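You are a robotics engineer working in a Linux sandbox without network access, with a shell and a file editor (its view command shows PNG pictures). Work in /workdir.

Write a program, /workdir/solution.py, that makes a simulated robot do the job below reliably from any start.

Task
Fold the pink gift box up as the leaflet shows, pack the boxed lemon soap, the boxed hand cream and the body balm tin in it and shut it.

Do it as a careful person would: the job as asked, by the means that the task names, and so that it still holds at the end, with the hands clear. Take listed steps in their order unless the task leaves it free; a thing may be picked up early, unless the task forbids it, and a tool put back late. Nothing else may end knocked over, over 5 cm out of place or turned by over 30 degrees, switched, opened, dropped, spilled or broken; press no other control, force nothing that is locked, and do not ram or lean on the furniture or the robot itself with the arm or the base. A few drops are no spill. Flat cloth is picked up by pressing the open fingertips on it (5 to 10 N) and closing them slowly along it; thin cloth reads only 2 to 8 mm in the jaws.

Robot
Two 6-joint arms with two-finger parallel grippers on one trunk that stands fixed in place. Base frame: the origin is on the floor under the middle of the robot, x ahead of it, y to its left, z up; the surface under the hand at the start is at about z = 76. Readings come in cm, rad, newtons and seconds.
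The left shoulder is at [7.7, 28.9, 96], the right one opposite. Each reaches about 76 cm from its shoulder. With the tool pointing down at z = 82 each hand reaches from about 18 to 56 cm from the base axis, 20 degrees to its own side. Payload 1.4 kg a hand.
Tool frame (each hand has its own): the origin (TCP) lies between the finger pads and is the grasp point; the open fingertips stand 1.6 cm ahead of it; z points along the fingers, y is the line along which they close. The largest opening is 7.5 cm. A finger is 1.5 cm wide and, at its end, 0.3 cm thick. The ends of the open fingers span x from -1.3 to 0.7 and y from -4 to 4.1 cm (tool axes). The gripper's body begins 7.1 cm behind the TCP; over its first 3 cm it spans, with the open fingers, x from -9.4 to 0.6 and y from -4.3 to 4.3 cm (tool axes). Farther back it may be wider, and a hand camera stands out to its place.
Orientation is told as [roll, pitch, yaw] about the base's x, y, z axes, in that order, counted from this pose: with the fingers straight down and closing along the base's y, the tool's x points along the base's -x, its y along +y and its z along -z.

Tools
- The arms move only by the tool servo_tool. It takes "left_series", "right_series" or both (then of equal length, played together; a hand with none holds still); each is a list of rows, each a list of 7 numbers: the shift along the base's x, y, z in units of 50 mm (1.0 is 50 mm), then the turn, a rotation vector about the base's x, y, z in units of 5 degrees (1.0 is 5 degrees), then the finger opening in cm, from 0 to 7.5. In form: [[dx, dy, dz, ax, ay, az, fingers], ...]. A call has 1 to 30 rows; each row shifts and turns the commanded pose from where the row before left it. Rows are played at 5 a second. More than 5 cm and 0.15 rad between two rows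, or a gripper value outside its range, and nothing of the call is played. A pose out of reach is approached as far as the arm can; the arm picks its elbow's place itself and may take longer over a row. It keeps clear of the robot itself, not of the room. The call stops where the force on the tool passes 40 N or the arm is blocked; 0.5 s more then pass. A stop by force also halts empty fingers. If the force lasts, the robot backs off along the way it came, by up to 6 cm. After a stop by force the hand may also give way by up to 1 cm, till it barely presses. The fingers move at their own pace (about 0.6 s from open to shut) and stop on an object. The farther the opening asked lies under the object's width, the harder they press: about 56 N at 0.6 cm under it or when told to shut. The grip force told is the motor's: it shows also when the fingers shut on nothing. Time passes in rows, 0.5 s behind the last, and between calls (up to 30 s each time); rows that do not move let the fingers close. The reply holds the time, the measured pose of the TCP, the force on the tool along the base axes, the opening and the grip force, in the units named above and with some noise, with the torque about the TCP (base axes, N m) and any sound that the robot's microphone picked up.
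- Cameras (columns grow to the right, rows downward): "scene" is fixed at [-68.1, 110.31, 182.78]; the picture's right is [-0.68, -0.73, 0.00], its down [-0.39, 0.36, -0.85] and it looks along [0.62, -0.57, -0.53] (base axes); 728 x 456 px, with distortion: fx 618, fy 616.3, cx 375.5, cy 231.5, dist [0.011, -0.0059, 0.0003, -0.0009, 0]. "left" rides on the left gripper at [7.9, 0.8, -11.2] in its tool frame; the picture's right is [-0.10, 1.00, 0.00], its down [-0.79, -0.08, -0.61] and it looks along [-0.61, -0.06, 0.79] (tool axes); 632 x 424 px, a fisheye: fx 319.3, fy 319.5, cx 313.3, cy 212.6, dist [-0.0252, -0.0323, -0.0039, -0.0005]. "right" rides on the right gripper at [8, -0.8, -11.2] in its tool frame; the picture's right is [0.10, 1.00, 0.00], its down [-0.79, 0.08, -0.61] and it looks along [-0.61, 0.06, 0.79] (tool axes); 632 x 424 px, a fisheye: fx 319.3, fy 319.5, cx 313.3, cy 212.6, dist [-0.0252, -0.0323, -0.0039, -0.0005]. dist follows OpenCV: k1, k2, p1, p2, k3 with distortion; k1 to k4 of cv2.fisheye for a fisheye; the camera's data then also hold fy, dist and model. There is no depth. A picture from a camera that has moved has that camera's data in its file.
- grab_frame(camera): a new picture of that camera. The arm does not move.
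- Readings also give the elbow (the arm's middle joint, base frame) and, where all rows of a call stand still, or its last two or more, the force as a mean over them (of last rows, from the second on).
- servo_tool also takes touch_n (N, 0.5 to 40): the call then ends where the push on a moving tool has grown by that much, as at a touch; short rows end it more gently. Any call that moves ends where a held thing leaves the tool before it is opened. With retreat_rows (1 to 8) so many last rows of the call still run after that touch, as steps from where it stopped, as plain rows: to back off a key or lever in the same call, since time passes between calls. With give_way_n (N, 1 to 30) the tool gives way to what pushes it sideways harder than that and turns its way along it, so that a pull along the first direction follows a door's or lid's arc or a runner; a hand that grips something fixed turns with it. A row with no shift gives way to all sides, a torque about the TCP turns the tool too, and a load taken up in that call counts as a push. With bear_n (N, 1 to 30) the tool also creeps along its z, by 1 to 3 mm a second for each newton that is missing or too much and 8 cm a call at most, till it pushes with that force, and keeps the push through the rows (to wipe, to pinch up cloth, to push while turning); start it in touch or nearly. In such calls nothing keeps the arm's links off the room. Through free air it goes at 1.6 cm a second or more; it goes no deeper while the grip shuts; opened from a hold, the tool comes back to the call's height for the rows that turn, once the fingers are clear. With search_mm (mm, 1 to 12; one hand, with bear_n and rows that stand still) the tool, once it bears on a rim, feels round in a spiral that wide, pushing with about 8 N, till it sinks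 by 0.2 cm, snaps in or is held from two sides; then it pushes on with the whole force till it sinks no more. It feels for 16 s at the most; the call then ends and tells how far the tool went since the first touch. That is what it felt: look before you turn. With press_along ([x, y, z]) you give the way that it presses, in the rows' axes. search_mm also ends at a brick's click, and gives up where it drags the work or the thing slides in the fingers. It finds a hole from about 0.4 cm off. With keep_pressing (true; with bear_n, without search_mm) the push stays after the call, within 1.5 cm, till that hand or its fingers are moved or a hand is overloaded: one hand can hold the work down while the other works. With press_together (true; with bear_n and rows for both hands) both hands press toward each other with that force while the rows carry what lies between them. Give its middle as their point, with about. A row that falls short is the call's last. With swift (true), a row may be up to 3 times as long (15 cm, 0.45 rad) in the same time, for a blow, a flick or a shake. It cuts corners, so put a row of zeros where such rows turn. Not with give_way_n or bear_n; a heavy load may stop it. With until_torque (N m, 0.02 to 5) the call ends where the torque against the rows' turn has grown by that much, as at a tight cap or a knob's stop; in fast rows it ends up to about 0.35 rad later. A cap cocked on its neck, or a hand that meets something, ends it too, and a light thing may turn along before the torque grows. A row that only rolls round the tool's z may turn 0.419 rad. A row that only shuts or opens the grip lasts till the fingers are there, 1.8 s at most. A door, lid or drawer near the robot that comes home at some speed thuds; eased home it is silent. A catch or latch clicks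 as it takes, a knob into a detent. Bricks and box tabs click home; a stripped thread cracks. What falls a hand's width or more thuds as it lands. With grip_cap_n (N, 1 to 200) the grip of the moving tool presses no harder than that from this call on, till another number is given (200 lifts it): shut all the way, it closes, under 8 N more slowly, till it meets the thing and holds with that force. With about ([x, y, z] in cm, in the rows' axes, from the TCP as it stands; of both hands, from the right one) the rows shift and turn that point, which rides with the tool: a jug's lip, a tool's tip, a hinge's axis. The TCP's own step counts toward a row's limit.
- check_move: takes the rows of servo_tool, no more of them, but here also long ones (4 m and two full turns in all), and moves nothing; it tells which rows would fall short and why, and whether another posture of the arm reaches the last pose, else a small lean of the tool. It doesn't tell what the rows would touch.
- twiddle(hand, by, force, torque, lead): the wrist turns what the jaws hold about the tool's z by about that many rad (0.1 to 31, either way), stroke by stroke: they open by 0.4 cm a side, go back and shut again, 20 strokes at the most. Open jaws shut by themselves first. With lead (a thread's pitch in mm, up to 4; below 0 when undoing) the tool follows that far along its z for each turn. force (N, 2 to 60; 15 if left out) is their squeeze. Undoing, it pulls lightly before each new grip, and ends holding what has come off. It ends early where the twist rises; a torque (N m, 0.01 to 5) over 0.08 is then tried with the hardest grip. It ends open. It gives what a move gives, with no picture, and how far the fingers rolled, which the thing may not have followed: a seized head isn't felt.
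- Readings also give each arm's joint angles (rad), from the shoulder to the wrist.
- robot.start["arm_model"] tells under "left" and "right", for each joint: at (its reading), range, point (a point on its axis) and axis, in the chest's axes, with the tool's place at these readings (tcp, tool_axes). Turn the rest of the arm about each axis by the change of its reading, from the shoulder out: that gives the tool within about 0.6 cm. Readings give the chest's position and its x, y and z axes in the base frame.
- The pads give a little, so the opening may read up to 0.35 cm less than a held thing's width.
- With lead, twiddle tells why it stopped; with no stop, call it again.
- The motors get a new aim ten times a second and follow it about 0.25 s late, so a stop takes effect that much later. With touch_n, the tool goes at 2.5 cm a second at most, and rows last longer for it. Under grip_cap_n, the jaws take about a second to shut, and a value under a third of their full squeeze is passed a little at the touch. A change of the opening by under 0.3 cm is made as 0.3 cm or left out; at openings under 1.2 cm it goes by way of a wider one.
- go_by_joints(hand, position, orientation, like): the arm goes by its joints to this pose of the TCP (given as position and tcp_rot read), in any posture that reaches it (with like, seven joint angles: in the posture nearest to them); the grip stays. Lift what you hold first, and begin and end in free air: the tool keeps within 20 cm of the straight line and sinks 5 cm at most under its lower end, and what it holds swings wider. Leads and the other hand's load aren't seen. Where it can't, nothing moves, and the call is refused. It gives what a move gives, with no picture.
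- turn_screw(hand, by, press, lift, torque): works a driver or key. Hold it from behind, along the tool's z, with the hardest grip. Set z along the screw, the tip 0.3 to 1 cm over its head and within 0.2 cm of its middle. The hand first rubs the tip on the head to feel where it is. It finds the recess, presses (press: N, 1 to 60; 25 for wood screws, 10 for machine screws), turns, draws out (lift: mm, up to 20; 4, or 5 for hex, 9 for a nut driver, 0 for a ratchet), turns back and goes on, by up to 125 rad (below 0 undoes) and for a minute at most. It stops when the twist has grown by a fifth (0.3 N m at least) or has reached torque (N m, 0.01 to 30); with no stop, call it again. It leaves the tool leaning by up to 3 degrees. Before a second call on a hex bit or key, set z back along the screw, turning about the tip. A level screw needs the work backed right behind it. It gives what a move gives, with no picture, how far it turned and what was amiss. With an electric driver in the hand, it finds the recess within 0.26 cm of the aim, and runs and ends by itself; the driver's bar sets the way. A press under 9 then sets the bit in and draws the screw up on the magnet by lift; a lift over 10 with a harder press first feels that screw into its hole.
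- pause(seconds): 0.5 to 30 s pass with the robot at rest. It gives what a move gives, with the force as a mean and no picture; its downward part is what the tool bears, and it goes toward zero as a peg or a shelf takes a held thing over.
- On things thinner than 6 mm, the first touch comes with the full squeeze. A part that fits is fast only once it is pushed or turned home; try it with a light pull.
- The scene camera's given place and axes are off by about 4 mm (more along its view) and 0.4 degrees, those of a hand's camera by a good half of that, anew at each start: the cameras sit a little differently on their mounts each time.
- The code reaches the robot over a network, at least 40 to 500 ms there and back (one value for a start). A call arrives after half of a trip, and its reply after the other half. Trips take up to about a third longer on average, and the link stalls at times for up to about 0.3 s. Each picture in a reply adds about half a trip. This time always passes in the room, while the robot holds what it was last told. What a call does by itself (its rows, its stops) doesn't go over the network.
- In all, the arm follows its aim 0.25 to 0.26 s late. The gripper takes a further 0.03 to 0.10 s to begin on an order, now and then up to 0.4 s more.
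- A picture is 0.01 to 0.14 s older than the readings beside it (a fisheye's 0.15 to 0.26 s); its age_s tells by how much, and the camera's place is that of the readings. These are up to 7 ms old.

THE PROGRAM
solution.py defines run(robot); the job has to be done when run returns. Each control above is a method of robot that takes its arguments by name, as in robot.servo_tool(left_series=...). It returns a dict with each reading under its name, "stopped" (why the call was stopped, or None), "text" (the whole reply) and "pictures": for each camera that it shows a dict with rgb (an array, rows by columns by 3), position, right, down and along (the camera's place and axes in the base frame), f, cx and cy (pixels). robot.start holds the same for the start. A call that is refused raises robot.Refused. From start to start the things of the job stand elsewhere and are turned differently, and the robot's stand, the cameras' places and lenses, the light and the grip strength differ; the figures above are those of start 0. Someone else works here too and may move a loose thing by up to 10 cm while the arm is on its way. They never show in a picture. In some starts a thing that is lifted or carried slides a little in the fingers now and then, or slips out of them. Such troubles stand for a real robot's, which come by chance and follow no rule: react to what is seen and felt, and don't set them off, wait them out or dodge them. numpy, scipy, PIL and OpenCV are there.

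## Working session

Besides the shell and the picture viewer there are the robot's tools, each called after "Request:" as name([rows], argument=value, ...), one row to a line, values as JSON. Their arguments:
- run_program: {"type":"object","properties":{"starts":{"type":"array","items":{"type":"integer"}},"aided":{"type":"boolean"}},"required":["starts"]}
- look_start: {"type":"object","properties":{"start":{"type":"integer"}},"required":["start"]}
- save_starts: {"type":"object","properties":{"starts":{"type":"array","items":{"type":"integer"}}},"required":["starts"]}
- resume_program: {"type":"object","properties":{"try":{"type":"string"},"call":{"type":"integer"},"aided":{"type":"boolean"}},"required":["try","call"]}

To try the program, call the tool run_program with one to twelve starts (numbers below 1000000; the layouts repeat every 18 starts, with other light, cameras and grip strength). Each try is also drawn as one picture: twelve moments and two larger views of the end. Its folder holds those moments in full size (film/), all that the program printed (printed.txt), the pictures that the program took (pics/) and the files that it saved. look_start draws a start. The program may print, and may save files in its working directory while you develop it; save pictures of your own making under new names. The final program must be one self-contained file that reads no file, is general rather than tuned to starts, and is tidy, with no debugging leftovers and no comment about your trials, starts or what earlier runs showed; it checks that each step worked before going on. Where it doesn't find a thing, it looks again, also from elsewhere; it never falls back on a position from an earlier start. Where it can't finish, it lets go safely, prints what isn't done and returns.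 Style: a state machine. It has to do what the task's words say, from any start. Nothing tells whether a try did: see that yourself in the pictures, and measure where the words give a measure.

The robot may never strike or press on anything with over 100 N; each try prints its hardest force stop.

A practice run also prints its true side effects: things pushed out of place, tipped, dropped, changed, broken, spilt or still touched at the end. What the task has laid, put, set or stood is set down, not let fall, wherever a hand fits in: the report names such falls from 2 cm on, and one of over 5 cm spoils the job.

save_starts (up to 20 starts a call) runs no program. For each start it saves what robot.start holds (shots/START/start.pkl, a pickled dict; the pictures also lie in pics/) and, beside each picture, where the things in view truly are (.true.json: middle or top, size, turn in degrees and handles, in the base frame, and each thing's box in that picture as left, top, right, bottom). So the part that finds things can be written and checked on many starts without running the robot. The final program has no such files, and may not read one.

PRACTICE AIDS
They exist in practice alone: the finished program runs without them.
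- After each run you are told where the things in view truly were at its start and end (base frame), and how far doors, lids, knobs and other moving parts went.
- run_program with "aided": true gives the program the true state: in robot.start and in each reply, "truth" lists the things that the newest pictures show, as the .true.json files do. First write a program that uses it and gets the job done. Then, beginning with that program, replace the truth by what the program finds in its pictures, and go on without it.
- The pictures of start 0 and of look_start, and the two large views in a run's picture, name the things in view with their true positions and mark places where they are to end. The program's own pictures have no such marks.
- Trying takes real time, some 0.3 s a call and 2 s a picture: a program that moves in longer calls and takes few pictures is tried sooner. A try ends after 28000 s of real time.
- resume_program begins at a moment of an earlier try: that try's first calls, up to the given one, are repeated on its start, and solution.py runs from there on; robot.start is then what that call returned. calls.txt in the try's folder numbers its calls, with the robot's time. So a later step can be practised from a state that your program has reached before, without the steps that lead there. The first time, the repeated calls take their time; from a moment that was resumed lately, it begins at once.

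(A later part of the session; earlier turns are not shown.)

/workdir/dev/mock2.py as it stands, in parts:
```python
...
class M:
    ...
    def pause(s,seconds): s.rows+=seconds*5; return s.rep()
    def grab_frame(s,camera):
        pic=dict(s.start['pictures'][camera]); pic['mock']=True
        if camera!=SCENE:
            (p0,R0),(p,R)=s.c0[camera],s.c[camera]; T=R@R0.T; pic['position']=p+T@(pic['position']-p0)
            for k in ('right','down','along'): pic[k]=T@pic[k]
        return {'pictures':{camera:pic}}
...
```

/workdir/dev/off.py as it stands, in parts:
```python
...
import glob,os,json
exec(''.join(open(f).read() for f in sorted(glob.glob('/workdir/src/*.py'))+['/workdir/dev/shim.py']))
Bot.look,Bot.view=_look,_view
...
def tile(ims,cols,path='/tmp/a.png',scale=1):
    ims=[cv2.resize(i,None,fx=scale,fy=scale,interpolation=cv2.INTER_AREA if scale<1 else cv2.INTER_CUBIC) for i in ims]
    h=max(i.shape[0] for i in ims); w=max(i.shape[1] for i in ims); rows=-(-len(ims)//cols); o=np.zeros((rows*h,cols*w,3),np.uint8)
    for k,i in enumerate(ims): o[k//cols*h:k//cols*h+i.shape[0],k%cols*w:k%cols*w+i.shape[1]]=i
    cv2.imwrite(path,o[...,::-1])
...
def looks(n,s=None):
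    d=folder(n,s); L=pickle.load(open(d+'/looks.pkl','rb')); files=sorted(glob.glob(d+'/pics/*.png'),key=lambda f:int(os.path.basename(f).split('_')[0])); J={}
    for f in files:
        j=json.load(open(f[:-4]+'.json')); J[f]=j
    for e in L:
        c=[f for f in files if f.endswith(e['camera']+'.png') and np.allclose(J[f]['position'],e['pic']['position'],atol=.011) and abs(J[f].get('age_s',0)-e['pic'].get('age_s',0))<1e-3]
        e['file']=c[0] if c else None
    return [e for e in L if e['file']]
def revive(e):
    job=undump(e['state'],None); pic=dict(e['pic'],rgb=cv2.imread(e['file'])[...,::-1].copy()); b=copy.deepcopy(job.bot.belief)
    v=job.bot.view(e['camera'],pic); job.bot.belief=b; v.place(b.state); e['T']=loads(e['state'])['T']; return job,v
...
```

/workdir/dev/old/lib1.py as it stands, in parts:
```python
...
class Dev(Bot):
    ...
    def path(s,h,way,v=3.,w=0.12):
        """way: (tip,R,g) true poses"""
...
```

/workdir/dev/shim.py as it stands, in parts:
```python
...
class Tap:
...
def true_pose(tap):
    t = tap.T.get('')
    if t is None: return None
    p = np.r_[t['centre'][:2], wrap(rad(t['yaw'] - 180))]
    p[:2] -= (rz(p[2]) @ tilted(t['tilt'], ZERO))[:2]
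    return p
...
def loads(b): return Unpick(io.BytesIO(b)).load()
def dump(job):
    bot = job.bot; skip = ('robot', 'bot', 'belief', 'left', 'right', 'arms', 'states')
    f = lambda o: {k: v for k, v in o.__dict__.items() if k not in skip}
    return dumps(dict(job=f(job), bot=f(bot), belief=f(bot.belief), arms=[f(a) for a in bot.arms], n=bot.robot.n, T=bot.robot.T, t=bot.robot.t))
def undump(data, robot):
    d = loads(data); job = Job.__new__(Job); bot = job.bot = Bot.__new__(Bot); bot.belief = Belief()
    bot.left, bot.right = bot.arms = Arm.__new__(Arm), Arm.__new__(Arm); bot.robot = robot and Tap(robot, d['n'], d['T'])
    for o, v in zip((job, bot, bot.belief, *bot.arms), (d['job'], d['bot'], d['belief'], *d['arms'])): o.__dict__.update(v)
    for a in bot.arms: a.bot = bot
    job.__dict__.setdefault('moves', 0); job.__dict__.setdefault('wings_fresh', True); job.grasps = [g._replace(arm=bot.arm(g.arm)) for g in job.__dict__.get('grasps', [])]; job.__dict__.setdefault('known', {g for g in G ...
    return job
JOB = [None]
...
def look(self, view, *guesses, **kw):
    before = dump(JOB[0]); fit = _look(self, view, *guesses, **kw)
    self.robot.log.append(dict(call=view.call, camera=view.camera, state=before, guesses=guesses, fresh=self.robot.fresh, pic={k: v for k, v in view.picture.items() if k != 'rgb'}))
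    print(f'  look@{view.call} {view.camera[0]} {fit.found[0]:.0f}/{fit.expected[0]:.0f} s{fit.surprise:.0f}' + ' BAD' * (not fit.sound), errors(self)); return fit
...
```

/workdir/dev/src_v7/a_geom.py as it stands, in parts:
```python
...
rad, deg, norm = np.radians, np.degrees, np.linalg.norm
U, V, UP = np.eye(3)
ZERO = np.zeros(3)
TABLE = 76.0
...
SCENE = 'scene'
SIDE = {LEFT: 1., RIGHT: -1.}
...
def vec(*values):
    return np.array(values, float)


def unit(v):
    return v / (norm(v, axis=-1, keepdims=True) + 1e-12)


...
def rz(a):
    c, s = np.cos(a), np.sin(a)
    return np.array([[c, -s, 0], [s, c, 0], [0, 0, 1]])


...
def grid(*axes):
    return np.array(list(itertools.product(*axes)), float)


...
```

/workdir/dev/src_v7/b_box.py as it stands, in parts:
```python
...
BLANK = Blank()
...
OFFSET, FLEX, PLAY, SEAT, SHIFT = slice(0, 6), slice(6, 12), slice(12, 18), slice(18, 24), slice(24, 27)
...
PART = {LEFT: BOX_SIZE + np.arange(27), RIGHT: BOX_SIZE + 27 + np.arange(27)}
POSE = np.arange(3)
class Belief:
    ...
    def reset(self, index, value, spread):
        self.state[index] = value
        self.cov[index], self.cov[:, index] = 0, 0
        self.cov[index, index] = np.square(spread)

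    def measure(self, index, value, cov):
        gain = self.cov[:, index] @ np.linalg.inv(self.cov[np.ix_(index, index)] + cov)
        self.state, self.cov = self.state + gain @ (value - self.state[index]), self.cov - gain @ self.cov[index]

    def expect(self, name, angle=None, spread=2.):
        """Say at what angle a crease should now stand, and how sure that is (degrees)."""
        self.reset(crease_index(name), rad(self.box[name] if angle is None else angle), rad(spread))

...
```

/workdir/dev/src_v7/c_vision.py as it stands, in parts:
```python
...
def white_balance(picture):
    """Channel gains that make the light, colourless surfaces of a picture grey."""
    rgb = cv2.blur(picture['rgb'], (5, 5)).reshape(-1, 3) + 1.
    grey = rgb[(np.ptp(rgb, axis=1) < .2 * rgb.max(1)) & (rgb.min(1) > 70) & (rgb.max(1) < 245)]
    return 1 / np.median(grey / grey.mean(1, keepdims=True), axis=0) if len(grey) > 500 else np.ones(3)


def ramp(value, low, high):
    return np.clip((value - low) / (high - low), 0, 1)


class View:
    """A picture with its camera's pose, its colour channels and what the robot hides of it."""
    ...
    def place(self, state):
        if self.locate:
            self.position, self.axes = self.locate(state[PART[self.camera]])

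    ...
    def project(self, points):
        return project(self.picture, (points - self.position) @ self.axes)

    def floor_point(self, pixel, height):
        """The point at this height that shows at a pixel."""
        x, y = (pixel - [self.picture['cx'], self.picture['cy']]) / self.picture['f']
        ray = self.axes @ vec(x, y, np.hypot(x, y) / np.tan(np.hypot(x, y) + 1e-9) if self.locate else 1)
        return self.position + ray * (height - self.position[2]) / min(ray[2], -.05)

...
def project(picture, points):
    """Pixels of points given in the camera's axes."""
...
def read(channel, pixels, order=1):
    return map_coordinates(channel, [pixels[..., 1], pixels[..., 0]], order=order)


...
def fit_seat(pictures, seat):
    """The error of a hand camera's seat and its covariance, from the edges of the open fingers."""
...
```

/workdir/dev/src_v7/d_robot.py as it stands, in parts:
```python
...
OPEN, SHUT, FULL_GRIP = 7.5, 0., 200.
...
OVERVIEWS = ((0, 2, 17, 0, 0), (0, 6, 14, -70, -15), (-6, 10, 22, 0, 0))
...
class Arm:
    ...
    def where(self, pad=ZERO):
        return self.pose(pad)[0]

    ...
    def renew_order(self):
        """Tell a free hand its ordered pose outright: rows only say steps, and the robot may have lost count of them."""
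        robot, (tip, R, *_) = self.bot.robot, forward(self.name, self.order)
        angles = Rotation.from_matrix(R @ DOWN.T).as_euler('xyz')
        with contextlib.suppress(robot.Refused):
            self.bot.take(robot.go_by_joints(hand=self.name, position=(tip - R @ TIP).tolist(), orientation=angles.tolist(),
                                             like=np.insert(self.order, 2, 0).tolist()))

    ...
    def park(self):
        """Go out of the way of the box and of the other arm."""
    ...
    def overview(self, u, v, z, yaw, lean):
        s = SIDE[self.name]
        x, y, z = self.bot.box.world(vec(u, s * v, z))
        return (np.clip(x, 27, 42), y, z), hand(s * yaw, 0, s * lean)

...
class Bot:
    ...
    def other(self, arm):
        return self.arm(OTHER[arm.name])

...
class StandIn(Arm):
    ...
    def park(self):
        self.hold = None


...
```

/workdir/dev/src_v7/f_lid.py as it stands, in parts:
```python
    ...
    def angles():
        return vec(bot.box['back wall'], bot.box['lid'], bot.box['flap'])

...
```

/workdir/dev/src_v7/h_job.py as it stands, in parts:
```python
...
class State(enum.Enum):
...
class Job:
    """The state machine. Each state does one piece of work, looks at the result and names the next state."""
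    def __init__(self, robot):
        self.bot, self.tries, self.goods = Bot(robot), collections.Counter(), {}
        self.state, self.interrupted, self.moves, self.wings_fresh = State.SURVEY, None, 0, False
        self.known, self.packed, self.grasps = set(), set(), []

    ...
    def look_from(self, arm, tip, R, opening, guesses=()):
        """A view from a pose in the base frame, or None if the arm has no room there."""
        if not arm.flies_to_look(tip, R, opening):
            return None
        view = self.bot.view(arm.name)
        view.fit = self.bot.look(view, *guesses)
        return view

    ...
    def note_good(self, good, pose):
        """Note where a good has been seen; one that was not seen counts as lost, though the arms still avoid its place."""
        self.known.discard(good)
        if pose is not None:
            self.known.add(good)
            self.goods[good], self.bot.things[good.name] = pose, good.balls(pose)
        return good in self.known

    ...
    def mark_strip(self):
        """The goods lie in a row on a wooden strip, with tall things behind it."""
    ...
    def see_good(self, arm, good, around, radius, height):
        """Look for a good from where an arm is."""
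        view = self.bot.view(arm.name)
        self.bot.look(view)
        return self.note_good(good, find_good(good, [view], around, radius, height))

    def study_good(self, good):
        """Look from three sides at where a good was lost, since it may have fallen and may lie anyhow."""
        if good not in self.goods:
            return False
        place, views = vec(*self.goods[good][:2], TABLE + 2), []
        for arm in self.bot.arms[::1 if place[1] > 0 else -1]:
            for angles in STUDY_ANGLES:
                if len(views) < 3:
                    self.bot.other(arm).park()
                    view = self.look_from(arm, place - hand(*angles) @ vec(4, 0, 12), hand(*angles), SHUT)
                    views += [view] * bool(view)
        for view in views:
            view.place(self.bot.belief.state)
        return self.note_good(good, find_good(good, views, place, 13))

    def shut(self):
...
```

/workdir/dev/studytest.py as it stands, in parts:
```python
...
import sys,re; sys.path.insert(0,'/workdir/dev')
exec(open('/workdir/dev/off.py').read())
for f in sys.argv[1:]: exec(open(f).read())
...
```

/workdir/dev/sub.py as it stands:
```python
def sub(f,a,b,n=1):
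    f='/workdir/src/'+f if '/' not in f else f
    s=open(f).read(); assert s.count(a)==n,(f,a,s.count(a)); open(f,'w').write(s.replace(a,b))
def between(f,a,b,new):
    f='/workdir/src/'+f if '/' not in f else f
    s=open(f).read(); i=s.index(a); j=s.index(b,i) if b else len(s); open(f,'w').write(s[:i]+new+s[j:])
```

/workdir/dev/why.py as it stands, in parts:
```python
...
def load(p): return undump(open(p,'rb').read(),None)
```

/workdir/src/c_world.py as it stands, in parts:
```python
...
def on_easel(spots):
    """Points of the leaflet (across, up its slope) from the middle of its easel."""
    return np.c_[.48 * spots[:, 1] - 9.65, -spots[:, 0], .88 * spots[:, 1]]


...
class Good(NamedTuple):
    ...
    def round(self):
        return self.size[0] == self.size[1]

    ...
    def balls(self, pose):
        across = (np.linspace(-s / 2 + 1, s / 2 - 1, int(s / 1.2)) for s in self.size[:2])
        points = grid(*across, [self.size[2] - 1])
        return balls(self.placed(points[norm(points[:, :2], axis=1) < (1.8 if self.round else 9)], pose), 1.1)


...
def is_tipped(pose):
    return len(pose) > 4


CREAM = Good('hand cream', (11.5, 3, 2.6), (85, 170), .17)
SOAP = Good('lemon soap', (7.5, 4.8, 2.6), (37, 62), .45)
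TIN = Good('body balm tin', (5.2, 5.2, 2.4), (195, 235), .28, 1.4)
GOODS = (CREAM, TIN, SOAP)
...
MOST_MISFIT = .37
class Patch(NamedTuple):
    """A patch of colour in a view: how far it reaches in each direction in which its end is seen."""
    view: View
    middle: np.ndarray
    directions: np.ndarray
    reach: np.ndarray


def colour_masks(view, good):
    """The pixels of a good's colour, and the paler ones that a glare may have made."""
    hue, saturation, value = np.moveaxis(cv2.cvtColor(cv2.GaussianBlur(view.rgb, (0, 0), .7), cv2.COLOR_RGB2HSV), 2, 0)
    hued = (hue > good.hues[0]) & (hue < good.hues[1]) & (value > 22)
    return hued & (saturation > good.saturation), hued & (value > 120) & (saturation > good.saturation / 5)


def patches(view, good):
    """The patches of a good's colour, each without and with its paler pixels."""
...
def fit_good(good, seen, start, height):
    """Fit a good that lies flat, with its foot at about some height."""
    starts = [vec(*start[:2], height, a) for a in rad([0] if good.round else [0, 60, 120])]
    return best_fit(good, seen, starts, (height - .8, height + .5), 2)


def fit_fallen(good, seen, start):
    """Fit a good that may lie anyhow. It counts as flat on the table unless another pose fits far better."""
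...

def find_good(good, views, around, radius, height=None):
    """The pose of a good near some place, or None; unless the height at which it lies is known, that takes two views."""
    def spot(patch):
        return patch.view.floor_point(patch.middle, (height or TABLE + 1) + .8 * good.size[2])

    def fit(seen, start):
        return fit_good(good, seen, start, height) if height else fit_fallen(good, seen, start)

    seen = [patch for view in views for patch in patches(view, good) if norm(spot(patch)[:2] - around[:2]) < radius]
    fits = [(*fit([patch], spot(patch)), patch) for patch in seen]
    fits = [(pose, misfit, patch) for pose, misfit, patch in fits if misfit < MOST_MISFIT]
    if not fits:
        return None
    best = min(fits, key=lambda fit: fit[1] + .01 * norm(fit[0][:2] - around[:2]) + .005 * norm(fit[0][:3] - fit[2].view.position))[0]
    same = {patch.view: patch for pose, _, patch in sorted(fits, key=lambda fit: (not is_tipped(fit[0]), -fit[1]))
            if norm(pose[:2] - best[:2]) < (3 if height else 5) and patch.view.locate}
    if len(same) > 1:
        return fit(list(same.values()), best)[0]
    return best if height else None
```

```bash
cd /workdir/dev; export OMP_NUM_THREADS=1; cat > /tmp/e.py <<'E'
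from sub import *
f='c_world.py'
between(f,"def find_good(good, views, around, radius, height=None):",None,'''def fit_patches(good, seen, around, height):
    """The pose on which the patches that look most like a good agree, or None."""
    def fit(some, start):
        return fit_good(good, some, start, height) if height else fit_fallen(good, some, start)

    fits = [(*fit([patch], patch.spot(good, height)), patch) for patch in seen]
    fits = [(pose, misfit, patch) for pose, misfit, patch in fits if misfit < MOST_MISFIT]
    if not fits:
        return None
    best = min(fits, key=lambda fit: fit[1] + .01 * norm(fit[0][:2] - around[:2]) + .005 * norm(fit[0][:3] - fit[2].view.position))[0]
    same = {patch.view: patch for pose, _, patch in sorted(fits, key=lambda fit: (not is_tipped(fit[0]), -fit[1]))
            if norm(pose[:2] - best[:2]) < (3 if height else 5) and patch.view.locate}
    if len(same) > 1:
        return fit(list(same.values()), best)[0]
    return best if height else None


def fit_crescent(patch, height):
    """How well (up to 1) a patch fits the tin lying upside down, with a crescent of its lid at its foot, and where."""
    view, steps = patch.view, np.arange(-4, 4, .2)
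    blue = cv2.GaussianBlur(colour_masks(view, TIN)[0].astype(np.float32), (0, 0), 1)
    places = view.floor_point(patch.middle, height) + grid(steps, steps, [0])
    toward = unit((view.position - places) * (U + V))
    ways = np.stack([toward @ rz(angle) for angle in rad(range(-60, 61, 15))], axis=1)
    lid, beside, bottom = (read(blue, view.project(places[:, None] + out * ways + up * UP)).mean(1)
                           for out, up in ((2.6, .5), (3.1, 0), (2, 2.4)))
    score = lid - beside - bottom
    return score.max(), places[score >= score.max() - .1].mean(0)


def fit_upturned_tin(seen, height):
    """The pose of the tin if these patches show it upside down, or None."""
    fits = [(*fit_crescent(patch, height or TABLE + .3), patch.view) for patch in seen if patch.view.locate]
    best = max(fits, key=lambda fit: fit[0], default=None)
    same = {view: place for score, place, view in fits if score > .6 and norm(place - best[1]) < 1.2}
    return np.r_[np.mean(list(same.values()), axis=0), 0] if len(same) >= (1 if height else 2) else None


def find_good(good, views, around, radius, height=None):
    """The pose of a good near some place, or None; unless the height at which it lies is known, that takes two views."""
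    seen = [patch for view in views for patch in patches(view, good) if norm(patch.spot(good, height)[:2] - around[:2]) < radius]
    pose = fit_patches(good, seen, around, height)
    upturned = fit_upturned_tin(seen, height) if good is TIN and (pose is None or is_tipped(pose)) else None
    return pose if upturned is None else upturned
''')
sub(f,'''    reach: np.ndarray

''','''    reach: np.ndarray

    def spot(self, good, height):
        """About where a good would be that shows as this patch, with its foot at some height."""
        return self.view.floor_point(self.middle, (height or TABLE + 1) + .8 * good.size[2])

''')
E
PYTHONPATH=. python3 /tmp/e.py; cat studytest.py; cat > /tmp/o.py <<'E'
exec(open('/workdir/dev/off.py').read())
d='/workdir/runs/119_start1113/pics/'; gains={c:white_balance({'rgb':cv2.imread(d+f'000_{c}.png')[...,::-1]}) for c in HANDS}
V_={}
for f in sorted(glob.glob(d+'*.png')):
    n=int(os.path.basename(f).split('_')[0]); cam=f.split('_')[-1][:-4]
    if not 555<n<690 or cam=='scene': continue
    pic=json.load(open(f[:-4]+'.json')); pic['rgb']=cv2.imread(f)[...,::-1].copy(); v=V_[n]=View(cam,pic,gains[cam],np.zeros((0,4)),lambda e:None)
    ps=[p for p in patches(v,TIN)]
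    print(n,cam[0],[(round(s,2),p.round(1)[:2].tolist()) for s,p in (fit_crescent(p,76.3) for p in ps[:len(ps)//2+1])],find_good(TIN,[v],vec(49,-9),14,76.3))
for tr in ((562,564,566),(571,573,575),(625,627,629)): print(find_good(TIN,[V_[n] for n in tr],vec(49,-9),13))
E
python3 /tmp/o.py
```

```text
"""replay the three-view studies of lost goods: python3 studytest.py [variant.py]"""
import sys,re; sys.path.insert(0,'/workdir/dev')
exec(open('/workdir/dev/off.py').read())
for f in sys.argv[1:]: exec(open(f).read())
cases=pickle.load(open('/workdir/dev/study.pkl','rb'))
for k,(n,s,g,es,c,yaw,tilt,l) in enumerate(cases):
    if n==88 and k not in(0,5,10) or 'None' in l: continue
    good=GOODS[g]; vs=[revive(e) for e in es]; job=vs[-1][0]; job.bot.belief=copy.deepcopy(job.bot.belief)
    JOB[0]=job; _look(job.bot,vs[-1][1]); views=[v for _,v in vs]
    for v in views: v.place(job.bot.belief.state)
    t=time.time(); pose=find_good(good,views,vec(*c[:2],78),13); t=time.time()-t
    if pose is None: print(n,s,good.name,None); continue
    mid=pose[:3]+good.size[2]/2*UP; tl=deg(np.arccos(abs(attitude(pose)[2,2])))
    print(n,s,good.name[:9],'err',(mid-c).round(1),'tilt %.0f/%d'%(tl,tilt),'yaw %.0f'%((deg(pose[3])-yaw+90)%180-90),'low %.1f'%good.outline(pose)[:,2].min(),'%.1fs'%t, globals().get('NOTE',''))
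556 l [] None
560 r [] None
562 r [(np.float32(-0.03), [175.0, 3.8]), (np.float32(0.3), [49.0, -8.0])] None
564 r [(np.float32(0.5), [49.7, -8.2]), (np.float32(0.51), [49.7, -8.2])] None
566 r [(np.float32(-0.21), [171.6, 28.1]), (np.float32(-0.25), [177.2, 29.3])] None
568 r [(np.float32(0.46), [49.0, -7.9]), (np.float32(0.0), [178.9, -1.3]), (np.float32(0.49), [49.0, -7.9])] [46.79 -4.72 76.61 -0.14]
571 r [(np.float32(-0.11), [171.0, 2.9]), (np.float32(-0.24), [178.8, 3.2])] None
573 r [(np.float32(0.39), [49.8, -8.4]), (np.float32(0.36), [49.8, -8.4])] None
575 r [(np.float32(-0.3), [167.0, 25.7]), (np.float32(-0.27), [171.3, 26.5])] None
576 l [] None
577 r [(np.float32(-0.32), [166.7, 25.6]), (np.float32(-0.31), [171.3, 26.4])] None
579 r [(np.float32(0.64), [49.5, -8.5]), (np.float32(0.64), [49.5, -8.5])] [49.52 -8.46 76.3   0.  ]
583 l [(np.float32(0.45), [47.0, -7.8]), (np.float32(0.44), [47.0, -7.8])] None
587 l [(np.float32(0.66), [47.7, -8.0]), (np.float32(0.66), [47.7, -8.0])] [47.67 -8.02 76.3   0.  ]
591 r [] None
595 l [(np.float32(0.33), [46.6, -7.8])] None
599 r [] None
604 l [] None
606 l [(np.float32(0.34), [47.1, -6.5]), (np.float32(0.34), [47.1, -6.5])] None
615 l [(np.float32(0.64), [47.0, -5.4]), (np.float32(0.63), [47.1, -5.3])] [47.05 -5.34 76.3   0.  ]
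617 l [(np.float32(-0.0), [128.3, -20.9]), (np.float32(0.05), [132.0, -21.7])] None
619 l [] None
621 l [(np.float32(0.0), [127.9, -8.3]), (np.float32(0.0), [128.9, -8.3])] None
625 r [(np.float32(-0.23), [166.6, 2.5]), (np.float32(-0.23), [172.0, 2.9])] None
627 r [] None
629 r [(np.float32(-0.31), [167.3, 25.9]), (np.float32(-0.27), [171.8, 26.8])] None
630 l [(np.float32(0.0), [72.8, 107.7]), (np.float32(0.0), [67.3, 102.5])] None
631 r [(np.float32(-0.3), [167.5, 25.9]), (np.float32(-0.29), [172.1, 26.7])] None
636 l [] None
640 r [(np.float32(0.64), [47.3, -9.6]), (np.float32(0.65), [47.4, -9.6])] [47.38 -9.6  76.3   0.  ]
644 l [(np.float32(0.72), [47.7, -8.2]), (np.float32(0.28), [146.1, -27.7]), (np.float32(0.71), [47.7, -8.2])] [47.66 -8.25 76.3   0.  ]
648 r [(np.float32(0.0), [63.8, 87.4])] None
652 l [] None
656 r [] None
660 l [] None
665 l [(np.float32(0.49), [47.8, -8.4]), (np.float32(0.49), [47.7, -8.4])] None
669 l [(np.float32(0.15), [80.1, 7.2]), (np.float32(0.0), [130.1, -34.0]), (np.float32(0.15), [80.1, 7.2])] None
671 l [(np.float32(-0.0), [127.5, -22.0]), (np.float32(0.14), [136.2, -21.0])] None
673 l [] None
675 l [(np.float32(0.0), [128.2, -8.6]), (np.float32(0.0), [129.6, -8.5])] None
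679 r [(np.float32(-0.18), [164.0, 2.7]), (np.float32(-0.21), [172.9, 3.0])] None
681 r [] None
683 r [(np.float32(-0.31), [166.9, 25.5]), (np.float32(-0.26), [171.4, 26.4])] None
684 l [(np.float32(0.0), [73.4, 108.8]), (np.float32(0.0), [68.3, 103.9])] None
685 r [(np.float32(-0.29), [166.7, 25.5]), (np.float32(-0.31), [171.6, 26.5])] None
689 l [] None
[47.66 -7.01 75.5   1.64]
None
None
```

```bash
cd /workdir/dev; export OMP_NUM_THREADS=1; cat > /tmp/cres.py <<'E'
def fit_crescent(view, around, radius, height):
    steps = np.arange(-radius, radius, .25)
    blue = ramp((view.rgb[..., 2] - view.rgb[..., 0]) / view.light, .04, .12)
    places = vec(*around[:2], height) + grid(steps, steps, [0])
    toward = unit((view.position - places) * (U + V))
    def shown(places, toward, out, up, angles):
        return np.mean([read(blue, view.project(places + out * toward @ rz(a) + up * UP)) for a in rad(angles)], axis=0)
    k = shown(places, toward, 2.6, .5, [0]) > .3
    if not k.any(): return 0, ZERO
    places, toward = places[k], toward[k]
    lid, beside, bottom = (shown(places, toward, out, up, range(-60, 61, 15)) for out, up in ((2.6, .5), (3.1, 0), (2, 2.4)))
    score = lid - beside - bottom
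    return score.max(), places[score >= score.max() - .1].mean(0)
E
cat > /tmp/o.py <<'E'
exec(open('/workdir/dev/off.py').read()); exec(open('/tmp/cres.py').read())
d='/workdir/runs/119_start1113/pics/'; gains={c:white_balance({'rgb':cv2.imread(d+f'000_{c}.png')[...,::-1]}) for c in HANDS}
V_={}; o=[]
for f in sorted(glob.glob(d+'*.png')):
    n=int(os.path.basename(f).split('_')[0]); cam=f.split('_')[-1][:-4]
    if not 555<n<690 or cam=='scene': continue
    pic=json.load(open(f[:-4]+'.json')); pic['rgb']=cv2.imread(f)[...,::-1].copy(); v=V_[n]=View(cam,pic,gains[cam],np.zeros((0,4)),lambda e:None)
    s,p=fit_crescent(v,vec(49,-9),14,76.3); o.append(f'{n}{cam[0]} {s:.2f} {p[:2].round(1)}')
print('; '.join(o))
res=[]
for s in (300,301,302,303,304,305,306,307,308,309,310,311):
    for e in [e for e in looks(118,s) if e['camera']!='scene']:
        T=loads(e['state'])['T']; t=T.get('body balm tin')
        if t is None or 'body balm tin' not in e['fresh'] or not(e['call']<22 or e['call']>480): continue
        job,v=revive(e); sc,p=fit_crescent(v,vec(*t['centre']),10,t['centre'][2]-1.2); res.append((round(float(sc),2),s,e['call']))
res.sort(); print(len(res),res[-14:])
E
time python3 /tmp/o.py
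```

```text
556l 0.66 [47.2 -7.9]; 560r 0.76 [50.  -6.5]; 562r 0.74 [49. -8.]; 564r 0.91 [49.8 -8.2]; 566r 0.70 [50.5 -7.5]; 568r 0.68 [49. -8.]; 571r 0.59 [49.  -8.2]; 573r 0.79 [49.8 -8.5]; 575r 0.36 [50.5 -7.9]; 576l 0.47 [47.5 -7.8]; 577r 0.29 [50.5 -7.9]; 579r 0.90 [49.5 -8.5]; 583l 0.70 [47.1 -7.8]; 587l 0.86 [47.7 -8. ]; 591r 0.64 [48.9 -8.1]; 595l 0.66 [46.6 -7.8]; 599r 0.00 [0. 0.]; 604l 0.68 [46.8 -7.6]; 606l 0.34 [47.8 -6.1]; 615l 0.85 [47.1 -5.4]; 617l 0.00 [0. 0.]; 619l 0.17 [48.8 -6.4]; 621l 0.03 [ 54.1 -13.6]; 625r 0.68 [49.  -8.2]; 627r 0.07 [ 51.2 -11.2]; 629r 0.53 [50.5 -7.9]; 630l 0.59 [48.3 -9. ]; 631r 0.54 [50.5 -7.9]; 636l 0.00 [0. 0.]; 640r 0.84 [47.4 -9.6]; 644l 0.91 [47.6 -8.4]; 648r 0.74 [49.  -8.1]; 652l 0.22 [47.7 -6.9]; 656r 0.00 [0. 0.]; 660l 0.00 [0. 0.]; 665l 0.69 [47.8 -8.4]; 669l 0.41 [48.7 -8.2]; 671l 0.00 [0. 0.]; 673l 0.22 [48.5 -6.4]; 675l 0.00 [0. 0.]; 679r 0.68 [49.  -8.2]; 681r 0.05 [ 51.2 -11.2]; 683r 0.52 [50.5 -7.9]; 684l 0.58 [48.3 -9.1]; 685r 0.53 [50.5 -7.9]; 689l 0.00 [0. 0.]
235 [(0.76, 310, 517), (0.77, 302, 501), (0.77, 303, 500), (0.77, 304, 549), (0.78, 300, 517), (0.79, 301, 517), (0.79, 307, 549), (0.79, 308, 539), (0.79, 309, 577), (0.81, 311, 526), (0.95, 306, 534), (1.0, 307, 20), (1.0, 309, 491), (1.0, 310, 20)]
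real	0m9.486s
user	0m8.228s
sys	0m0.440s
```

```bash
cd /workdir/dev; export OMP_NUM_THREADS=1; cat > /tmp/o.py <<'E'
exec(open('/workdir/dev/off.py').read()); exec(open('/tmp/cres.py').read())
res=[]
for s in range(300,312):
    for e in [e for e in looks(118,s) if e['camera']!='scene']:
        T=loads(e['state'])['T']; t=T.get('body balm tin')
        if t is None or 'body balm tin' not in e['fresh'] or not(e['call']<22 or e['call']>480): continue
        job,v=revive(e); sc,p=fit_crescent(v,vec(*t['centre']),10,t['centre'][2]-1.2)
        if sc>.45:
            u=v.project(p+UP); im=cv2.resize(cv2.getRectSubPix(v.picture['rgb'],(120,120),(float(u[0]),float(u[1]))),(180,180)); cv2.putText(im,f'{sc:.2f} {s} {e["call"]}',(2,14),0,.5,(255,255,0),1); res.append((sc,im))
res.sort(key=lambda r:-r[0]); print(len(res)); tile([r[1] for r in res[:32]],8)
E
python3 /tmp/o.py
```

```text
20
```

View /tmp/a.png

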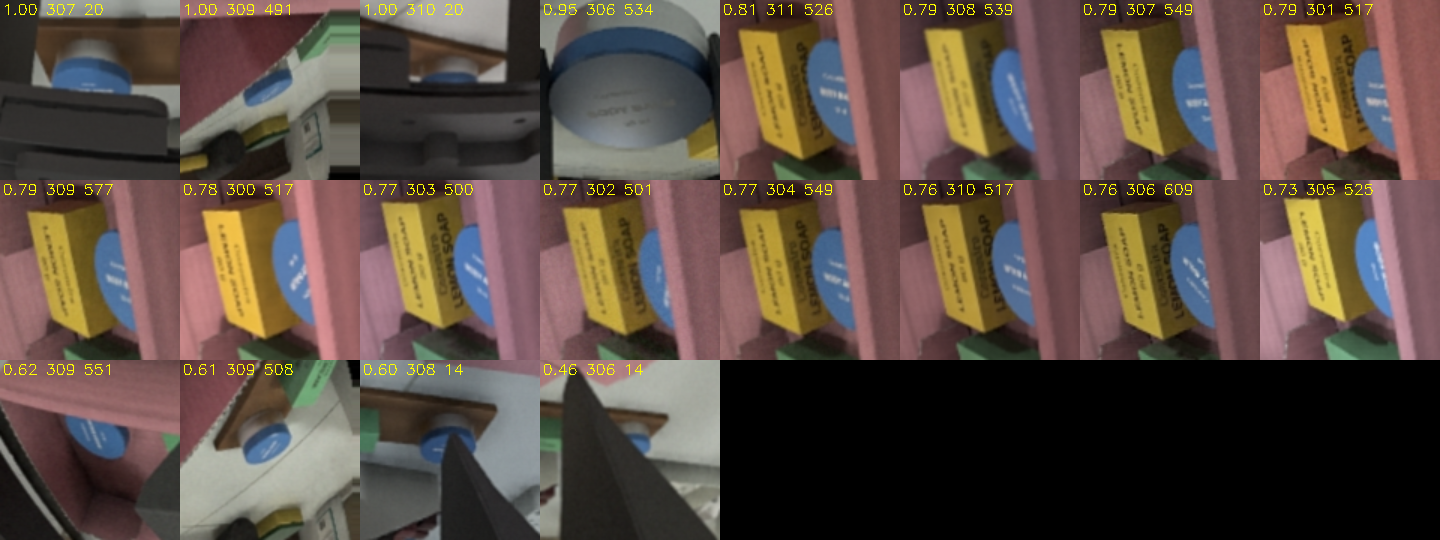

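```bash
cd /workdir/dev; export OMP_NUM_THREADS=1; cp src_v7/c_world.py ../src/c_world.py; cat >> ../src/c_world.py <<'E'


def fit_crescent(view, places):
    """How well (up to 1) and where a view shows the tin lying upside down, with a crescent of its blue lid at its foot."""
    blue = ramp((view.rgb[..., 2] - view.rgb[..., 0]) / view.light, .04, .12)
    toward = unit((view.position - places) * (U + V))
    lid, beside, bottom = (np.mean([read(blue, view.project(places + out * toward @ rz(angle) + up * UP))
                                    for angle in rad(range(-60, 61, 15))], axis=0) for out, up in ((2.6, .5), (3.1, 0), (2, 2.4)))
    score = lid - beside - bottom
    return score.max(), places[score > score.max() - .1].mean(0)


def find_upturned_tin(views, around, radius, height=None):
    """The pose of the tin if it lies upside down near some place, or None; as for any good, that may take two views."""
    steps = np.arange(-radius, radius, .25)
    places = grid(around[0] + steps, around[1] + steps, [height or TABLE + .3])
    found = [place for score, place in (fit_crescent(view, places) for view in views) if score > .45]
    same = max(([other for other in found if norm(other - place) < 1.3] for place in found), key=len, default=[])
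    return np.r_[np.mean(same, axis=0), 0] if len(same) >= (1 if height else 2) else None
E
cat > /tmp/e.py <<'E'
from sub import *
f='h_job.py'
sub(f,"self.known, self.packed, self.grasps = set(), set(), []","self.known, self.packed, self.upturned, self.grasps = set(), set(), set(), []")
sub(f,'''        self.bot.look(view)
        return self.note_good(good, find_good(good, [view], around, radius, height))
''','''        self.bot.look(view)
        find = find_upturned_tin if good in self.upturned else functools.partial(find_good, good)
        return self.note_good(good, find([view], around, radius, height))
''')
sub(f,'''        return self.note_good(good, find_good(good, views, place, 13))
''','''        pose = find_upturned_tin(views, place, 13) if good is TIN else None
        self.upturned = self.upturned - {good} if pose is None else self.upturned | {good}
        return self.note_good(good, find_good(good, views, place, 13) if pose is None else pose)
''')
sub('/workdir/dev/shim.py',"job.__dict__.setdefault('moves', 0);","job.__dict__.setdefault('moves', 0); job.__dict__.setdefault('upturned', set());")
E
PYTHONPATH=. python3 /tmp/e.py
cat > /tmp/o.py <<'E'
exec(open('/workdir/dev/off.py').read())
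d='/workdir/runs/119_start1113/pics/'; gains={c:white_balance({'rgb':cv2.imread(d+f'000_{c}.png')[...,::-1]}) for c in HANDS}
def V_(n):
    f=glob.glob(d+f'{n}_*.png')[0]; cam=f.split('_')[-1][:-4]; pic=json.load(open(f[:-4]+'.json')); pic['rgb']=cv2.imread(f)[...,::-1].copy(); return View(cam,pic,gains[cam],np.zeros((0,4)),lambda e:None)
for tr in ((562,564,566),(571,573,575),(625,627,629)):
    t=time.time(); print(find_upturned_tin([V_(n) for n in tr],vec(49,-9),13),time.time()-t)
print(find_upturned_tin([V_(568)],vec(49,-9),14,76.3))
cases=pickle.load(open('/workdir/dev/study.pkl','rb'))
for k,(n,s,g,es,c,yaw,tilt,l) in enumerate(cases):
    if GOODS[g] is not TIN: continue
    vs=[revive(e) for e in es]; job=vs[-1][0]; JOB[0]=job; views=[v for _,v in vs]
    for v in views: v.place(job.bot.belief.state)
    steps=np.arange(-13,13,.25); P=grid(c[0]+steps,c[1]+steps,[76.3])
    print(n,s,c,tilt,[round(float(fit_crescent(v,P)[0]),2) for v in views],find_upturned_tin(views,vec(*c),13))
E
python3 /tmp/o.py
```

```text
[49.75 -7.92 76.3   0.  ] 0.09588122367858887
[49.38 -8.38 76.3   0.  ] 0.09373807907104492
None 0.09302330017089844
[49.  -8.  76.3  0. ]
90 71 [35.7, 6.6, 82.6] 6 [0.08, 0.14, 0.14] None
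94 65 [37.2, -3.1, 80.1] 0 [0.1, 0.13, 0.12] None
107 100 [32.7, -2.0, 77.5] 0 [0.11, 0.12, 0.08] None
112 232 [33.2, -7.9, 77.5] 0 [0.08, 0.08, 0.1] None
112 232 [33.2, -7.8, 77.5] 0 [0.09, 0.13, 0.09] None
112 232 [32.8, -7.3, 77.5] 0 [0.07, 0.14, 0.09] None
```

```bash
cd /workdir; python3 - 1113 <<'E'
import sys,glob,os
s=sys.argv[1]; L=[l.split() for l in open(f'runs/119_start{s}/calls.txt')]
pics=sorted(glob.glob(f'runs/119_start{s}/pics/*.png'),key=lambda f:int(os.path.basename(f).split('_')[0]))[3:]
cams=iter(os.path.basename(p)[:5] for p in pics); o=''
for l in L[:640]:
    if l[3]=='grab_frame': x=f' [{l[0]} t{l[1]} {next(cams)}]'
    else: x={'servo_tool':'.','pause':'p','go_by_joints':'j'}[l[3]]
    if int(l[0])>540: o+=x
print(o)
E
cat dev/build.sh; sed -n '/^class Belief/,$p' src/b_box.py; tail -12 dev/shim.py
```

```text
j. [543 t1194.1 599_r].j. [547 t1202.9 604_l]. [549 t1208.8 606_l]........ [558 t1222.9 615_l]. [560 t1226.5 617_l]. [562 t1231.1 619_l]. [564 t1235.7 621_l].j. [568 t1245.8 625_r]. [570 t1249.2 627_r]. [572 t1252.5 629_r] [573 t1253.3 630_l] [574 t1253.8 631_r].j. [578 t1266.0 636_l].j. [582 t1276.4 640_r].j. [586 t1285.3 644_l].j. [590 t1294.4 648_r].j. [594 t1304.0 652_l].j. [598 t1313.3 656_r].j. [602 t1323.2 660_l].j. [606 t1333.4 665_l].j. [610 t1342.2 669_l]. [612 t1346.2 671_l]. [614 t1350.8 673_l]. [616 t1355.3 675_l].j. [620 t1365.4 679_r]. [622 t1368.8 681_r]. [624 t1372.2 683_r] [625 t1372.9 684_l] [626 t1373.5 685_r].j. [630 t1385.6 689_l].j. [634 t1396.0 693_r].j. [638 t1405.0 698_l].j
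#!/bin/bash
# build.sh [STOP=STATE] [RUN_startN:CALL ...] [files.py ...] : solution = src + shim + files
cd /workdir/dev; B=""; S=""; F=""
for a in "$@"; do case $a in STOP=*) S="STOP = '${a#STOP=}'";; *:*) B="$B b'$(base64 -w0 ../runs/${a%:*}/m${a#*:}.pkl)',";; *) F="$F $a";; esac; done
cat ../src/*.py shim.py $F > ../solution.py; echo "$S" >> ../solution.py; [ -n "$B" ] && echo "BLOB = [$B]" >> ../solution.py; python3 -m py_compile ../solution.py && echo built
class Belief:
    """One Gaussian over the box's state and the errors of both arms."""

    def __init__(self):
        self.state = np.r_[np.zeros(BOX_SIZE), ARM_MEAN, ARM_MEAN]
        root = np.diag(np.r_[3, 3, .1, np.full(BOX_SIZE - 3, .002), ARM_SPREAD, ARM_SPREAD])
        for part in PART.values():  # the wrist's offsets turn the hand but hardly move its fingertips
            root[part[0]] += .38 * root[part[4]]
            root[part[SHIFT][0]] += 24 * root[part[3]]
        self.cov = root @ root.T

    @property
    def box(self):
        return Box(self.state)

    def spread(self, name):
        return deg(np.sqrt(self.cov[crease_index(name), crease_index(name)]))

    def reset(self, index, value, spread):
        self.state[index] = value
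        self.cov[index], self.cov[:, index] = 0, 0
        self.cov[index, index] = np.square(spread)

    def measure(self, index, value, cov):
        gain = self.cov[:, index] @ np.linalg.inv(self.cov[np.ix_(index, index)] + cov)
        self.state, self.cov = self.state + gain @ (value - self.state[index]), self.cov - gain @ self.cov[index]

    def expect(self, name, angle=None, spread=2.):
        """Say at what angle a crease should now stand, and how sure that is (degrees)."""
        self.reset(crease_index(name), rad(self.box[name] if angle is None else angle), rad(spread))

    def loosen(self, shift=.6, degrees=2., creases=1.):
        """The box has been handled and may have given way by so much."""
        bent = np.abs(self.state[3:BOX_SIZE]) > rad(2)
        index = np.arange(BOX_SIZE)
        self.cov[index, index] += np.r_[shift, shift, rad(degrees), rad(creases) * (bent + .1)] ** 2

    def fade(self, h, kept):
        """An arm has moved, so less is known of its play."""
        index = PART[h][PLAY]
        self.state[index] *= kept
        self.cov[index] *= kept
        self.cov[:, index] *= kept
        self.cov[index, index] += (1 - kept ** 2) * ARM_SPREAD[PLAY] ** 2
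                      arms=[dict(name=a.name, order=a.order.copy(), give=a.give.copy(), joints=a.joints.copy(), force=a.force, moment=np.array(reply.get(a.name + '_moment', ZERO)), width=a.width, q7=reply.get(a.name + '_joint angles')) for a in self.arms]))
    return r
Bot.take = take
_run = run
def run(robot):
    try: _run(robot)
    finally: pickle.dump(TAKES, open('takes.pkl', 'wb'))
_renew = Arm.renew_order
def renew_order(self):
    a = tool_step(self.name, self.joints, self.order)[0]; q = self.joints.copy(); _renew(self); b = tool_step(self.name, self.joints, self.order)[0]
    if not a.any() or norm(a) > 1.1 or norm(b) > .8 or np.abs(q - self.joints).max() > .1: print('  TEXT', self.bot.robot.n, 'resync', self.name, a.round(1), b.round(1))
Arm.renew_order = renew_order
```

```bash
cd /workdir; python3 - 1113 <<'E'
import sys,glob,os
s=sys.argv[1]; L=[l.split() for l in open(f'runs/119_start{s}/calls.txt')]
pics=sorted(glob.glob(f'runs/119_start{s}/pics/*.png'),key=lambda f:int(os.path.basename(f).split('_')[0]))[3:]
cams=iter(os.path.basename(p)[:5] for p in pics); o=''
for l in L[:540]:
    if l[3]=='grab_frame': x=f' [{l[0]} t{l[1]} {next(cams)}]'
    else: x={'servo_tool':'.','pause':'p','go_by_joints':'j'}[l[3]]
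    if int(l[0])>460: o+=x
print(o)
E
cat > dev/x_flip.py <<'E'
def run(robot):
    tap = Tap(robot); pics = {}
    for c in (SCENE, *HANDS): pics[c] = tap.grab_frame(camera=c)['pictures'][c]
    tap.start = dict(tap.pause(seconds=.5), pictures=pics)
    job = JOB[0] = Job(tap); bot = job.bot; so = sys.stdout; sys.stdout = open('log.txt', 'w', buffering=1)
    try:
        for a in bot.arms: a.opening = SHUT; a.renew_order()
        bot.belief.reset(POSE, true_pose(tap), (.5, .5, .02))
        known = {'front wall': 89, 'wall top': 86, 'inner wall': 93, 'back wall': 39, 'lid': 0, 'flap': 57}
        for n in BLANK.names[1:]: bot.belief.expect(n, tap.T[n]['now'] if n in tap.T else known.get(n, 89), 1.5)
        bot.things['leaflet'] = balls(np.vstack([on_easel(grid(np.linspace(-21, 21, 22), np.linspace(0, 30, 16))), grid(np.linspace(-9.6, 9.6, 11), [-21], [0])]) @ rz(rad(-7)).T + vec(43, 53.7, TABLE), .8)
        for g, p in ((SOAP, (57.7, 16.4, 77, rad(88))), (CREAM, (56.7, 2.4, 77, rad(88))), (TIN, (55.9, -10.1, 77, 0))): job.note_good(g, vec(*p))
        job.mark_strip(); t = tap.T['boxed hand cream']; job.note_good(CREAM, vec(*t['centre'][:2], 76.3, rad(t['yaw'])))
        job.packed.add(CREAM); job.known.discard(TIN); del bot.things[TIN.name]; job.goods[TIN] = vec(49, -9, 84)
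        for arm in bot.arms:
            s = SIDE[arm.name]; bot.other(arm).park()
            own = [job.look_from(arm, *arm.overview(*p), OPEN) for p in OVERVIEWS]; own = [v for v in own if v]
            bot.belief.measure(PART[arm.name][SEAT], *fit_seat([v.picture for v in own], arm.seat))
        job.state, job.interrupted, job.wings_fresh = State.RECOVER, State.PACK, True
        job.run(); print('END', job.state.name, angles(tap))
    finally:
        pickle.dump(tap.log, open('looks.pkl', 'wb')); sys.stdout.close(); sys.stdout = so; print(os.popen("grep -E 'good|TEXT|Setback|Stopped|END' log.txt | tail -30").read())
import os
E
dev/build.sh x_flip.py
```

```text
j... [465 t1012.3 518_l]. [467 t1020.6 521_l]........ [476 t1037.7 530_l]...... [483 t1046.5 537_l].j. [487 t1059.8 541_r]..........j.. [501 t1098.5 556_l].j. [505 t1109.9 560_r]. [507 t1114.7 562_r]. [509 t1119.3 564_r]. [511 t1122.7 566_r]. [513 t1131.5 568_r]. [515 t1136.5 571_r]. [517 t1140.5 573_r]. [519 t1143.9 575_r] [520 t1145.3 576_l] [521 t1145.9 577_r]. [523 t1150.7 579_r].j. [527 t1161.1 583_l].j. [531 t1169.7 587_l].j. [535 t1177.6 591_r].j. [539 t1186.0 595_l].
built
```

Request:
resume_program(try="119_start1113", call=505, aided=true)

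```text
start 1113: the program ran to its end; ended at 2192 s after 457 calls; force stops 1, the hardest at 40 N; side effects: none; picture: runs/120_start1113/film.png
truly, at the start (base frame, cm): pink gift box middle [35.4, 8.5, 76.1], turned 168.0 degrees; boxed lemon soap middle [57.7, 16.4, 78.3], turned -92.0 degrees; pink gift box inside top [35.3, 8.4, 76.3], turned 168.0 degrees; boxed hand cream middle [56.7, 2.4, 78.3], turned -92.0 degrees; body balm tin middle [55.9, -10.1, 78.2], turned -94.0 degrees; pink gift box right side middle [23.9, 10.9, 76.1], turned to 0.0 degrees (shut 90.0, open 0.0); pink gift box right lid wing middle [20.4, -11.1, 76.1], turned to 0.0 degrees (shut 90.0, open 0.0); pink gift box lid middle [30.9, -12.9, 76.1], turned to 0.0 degrees (shut 90.0, open 0.0); pink gift box back wall middle [33.1, -2.5, 76.1], turned to -0.0 degrees (shut 90.0, open 0.0); pink gift box right front ear middle [26.2, 21.9, 76.1], turned to -0.0 degrees (shut 90.0, open 0.0); pink gift box right back ear middle [21.7, 0.0, 76.1], turned to 0.0 degrees (shut 90.0, open 0.0); pink gift box front wall middle [37.7, 19.5, 76.1], turned to -0.0 degrees (shut 90.0, open 0.0); pink gift box wall top middle [38.2, 22.3, 76.1], turned to -0.0 degrees (shut 90.0, open 0.0); pink gift box inner wall middle [38.8, 25.1, 76.1], turned to -0.0 degrees (shut 90.0, open 0.0); pink gift box lid flap middle [28.9, -23.0, 76.1], turned to 0.0 degrees (shut 90.0, open 0.0); pink gift box left lid wing middle [41.3, -15.4, 76.1], turned to 0.0 degrees (shut 90.0, open 0.0)
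truly, at the end (base frame, cm): pink gift box middle [33.5, -5.7, 76.1], turned -178.0 degrees; pink gift box wall top middle [33.2, 2.7, 81.3], turned to 85.0 degrees (shut 90.0, open 0.0); pink gift box right front ear middle [27.0, 2.4, 78.7], turned to 89.6 degrees (shut 90.0, open 0.0); pink gift box front wall middle [33.2, 3.0, 78.7], turned to 89.5 degrees (shut 90.0, open 0.0); pink gift box inner wall middle [33.2, 2.3, 78.8], turned to 94.2 degrees (shut 90.0, open 0.0); pink gift box back wall middle [33.8, -14.4, 78.7], turned to 87.7 degrees (shut 90.0, open 0.0); pink gift box right back ear middle [27.5, -14.2, 78.7], turned to 89.7 degrees (shut 90.0, open 0.0); pink gift box left back ear middle [40.1, -13.8, 78.7], turned to 89.7 degrees (shut 90.0, open 0.0); pink gift box right side middle [24.3, -6.0, 78.7], turned to 89.6 degrees (shut 90.0, open 0.0); pink gift box right lid wing middle [24.8, -6.5, 78.9], turned to 89.2 degrees (shut 90.0, open 0.0); pink gift box lid middle [33.5, -6.4, 80.9], turned to 94.6 degrees (shut 90.0, open 0.0); pink gift box left side middle [42.6, -5.4, 78.7], turned to 89.6 degrees (shut 90.0, open 0.0); pink gift box left lid wing middle [42.2, -5.8, 78.9], turned to 89.8 degrees (shut 90.0, open 0.0); gift box leaflet middle [40.6, 54.0, 89.3], turned -97.0 degrees; gift board middle [56.8, 3.9, 76.5], turned -94.0 degrees; rubber mallet middle [63.0, -43.5, 78.9], turned 2.0 degrees
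truly, parts that move: pink gift box right side turns from 90 (shut) to 0 (open) degrees: 0 at the start, 0 to 143.7 on the way, 89.6 at the end; pink gift box right lid wing turns from 90 (shut) to 0 (open) degrees: 0 at the start, 0 to 153.4 on the way, 89.2 at the end; pink gift box lid turns from 90 (shut) to 0 (open) degrees: 0 at the start, -1.5 to 94.6 on the way, 94.6 at the end; pink gift box back wall turns from 90 (shut) to 0 (open) degrees: -0 at the start, -2 to 90.5 on the way, 87.7 at the end; pink gift box right front ear turns from 90 (shut) to 0 (open) degrees: -0 at the start, -20.5 to 150.3 on the way, 89.6 at the end; pink gift box right back ear turns from 90 (shut) to 0 (open) degrees: 0 at the start, -20.4 to 149.6 on the way, 89.7 at the end; pink gift box front wall turns from 90 (shut) to 0 (open) degrees: -0 at the start, -0.2 to 90.7 on the way, 89.5 at the end; pink gift box wall top turns from 90 (shut) to 0 (open) degrees: -0 at the start, -0.3 to 88.4 on the way, 85 at the end
  good body balm tin None [49.1, -8.7, 77.2] -10.0 180
  good body balm tin None [49.1, -8.7, 77.2] -10.0 180
  good body balm tin None [49.1, -8.7, 77.2] -10.0 180
  good body balm tin None [49.1, -8.7, 77.2] -10.0 180
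  good body balm tin None [49.1, -8.7, 77.2] -10.0 180
  good body balm tin None [49.1, -8.7, 77.2] -10.0 180
  good body balm tin None [49.1, -8.7, 77.2] -10.0 180
  good body balm tin None [49.1, -8.7, 77.2] -10.0 180
  good body balm tin None [49.1, -8.7, 77.2] -10.0 180
Setback: the body balm tin is not seen.
  good hand cream [36.9 13.5 75.9 83.7] [36.6, 13.2, 77.6] -96.0 0
  good body balm tin None [49.1, -8.7, 77.2] -10.0 180
  good body balm tin None [49.1, -8.7, 77.2] -10.0 180
  good body balm tin None [49.1, -8.7, 77.2] -10.0 180
  good body balm tin None [49.1, -8.7, 77.2] -10.0 180
  good body balm tin None [49.1, -8.7, 77.2] -10.0 180
  good body balm tin None [49.1, -8.7, 77.2] -10.0 180
  good body balm tin None [49.1, -8.7, 77.2] -10.0 180
  good body balm tin None [49.1, -8.7, 77.2] -10.0 180
  good body balm tin None [49.1, -8.7, 77.2] -10.0 180
Setback: the body balm tin is not seen.
  good hand cream [37.  13.4 75.9 83.6] [36.6, 13.2, 77.6] -96.0 0
  good body balm tin [49.1 -8.2 76.3  0. ] [49.1, -8.7, 77.2] -10.0 180
  good body balm tin [49.  -8.5 76.3  0. ] [49.1, -8.7, 77.2] -10.0 180
> pack_good body balm tin [49.  -8.5 76.3  0. ] @358 t2007
  good body balm tin [29.5 18.5 76.3  0. ] [29.6, 17.9, 77.5] 30.0 180
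  good lemon soap [57.6 16.  76.9 87.6] [57.7, 16.4, 78.3] -92.0 0
> pack_good lemon soap [57.6 16.  76.9  1.5] @380 t2055
  good lemon soap [29.4 10.9 76.2 -4.8] [29.2, 11.0, 77.6] 175.0 0
END DONE fw90 wt85 iw94 bw88 l95 f85 Fs90 Ffe90? Fbe90 Fw90? Ns90 Nfe90? Nbe90 Nw89
```

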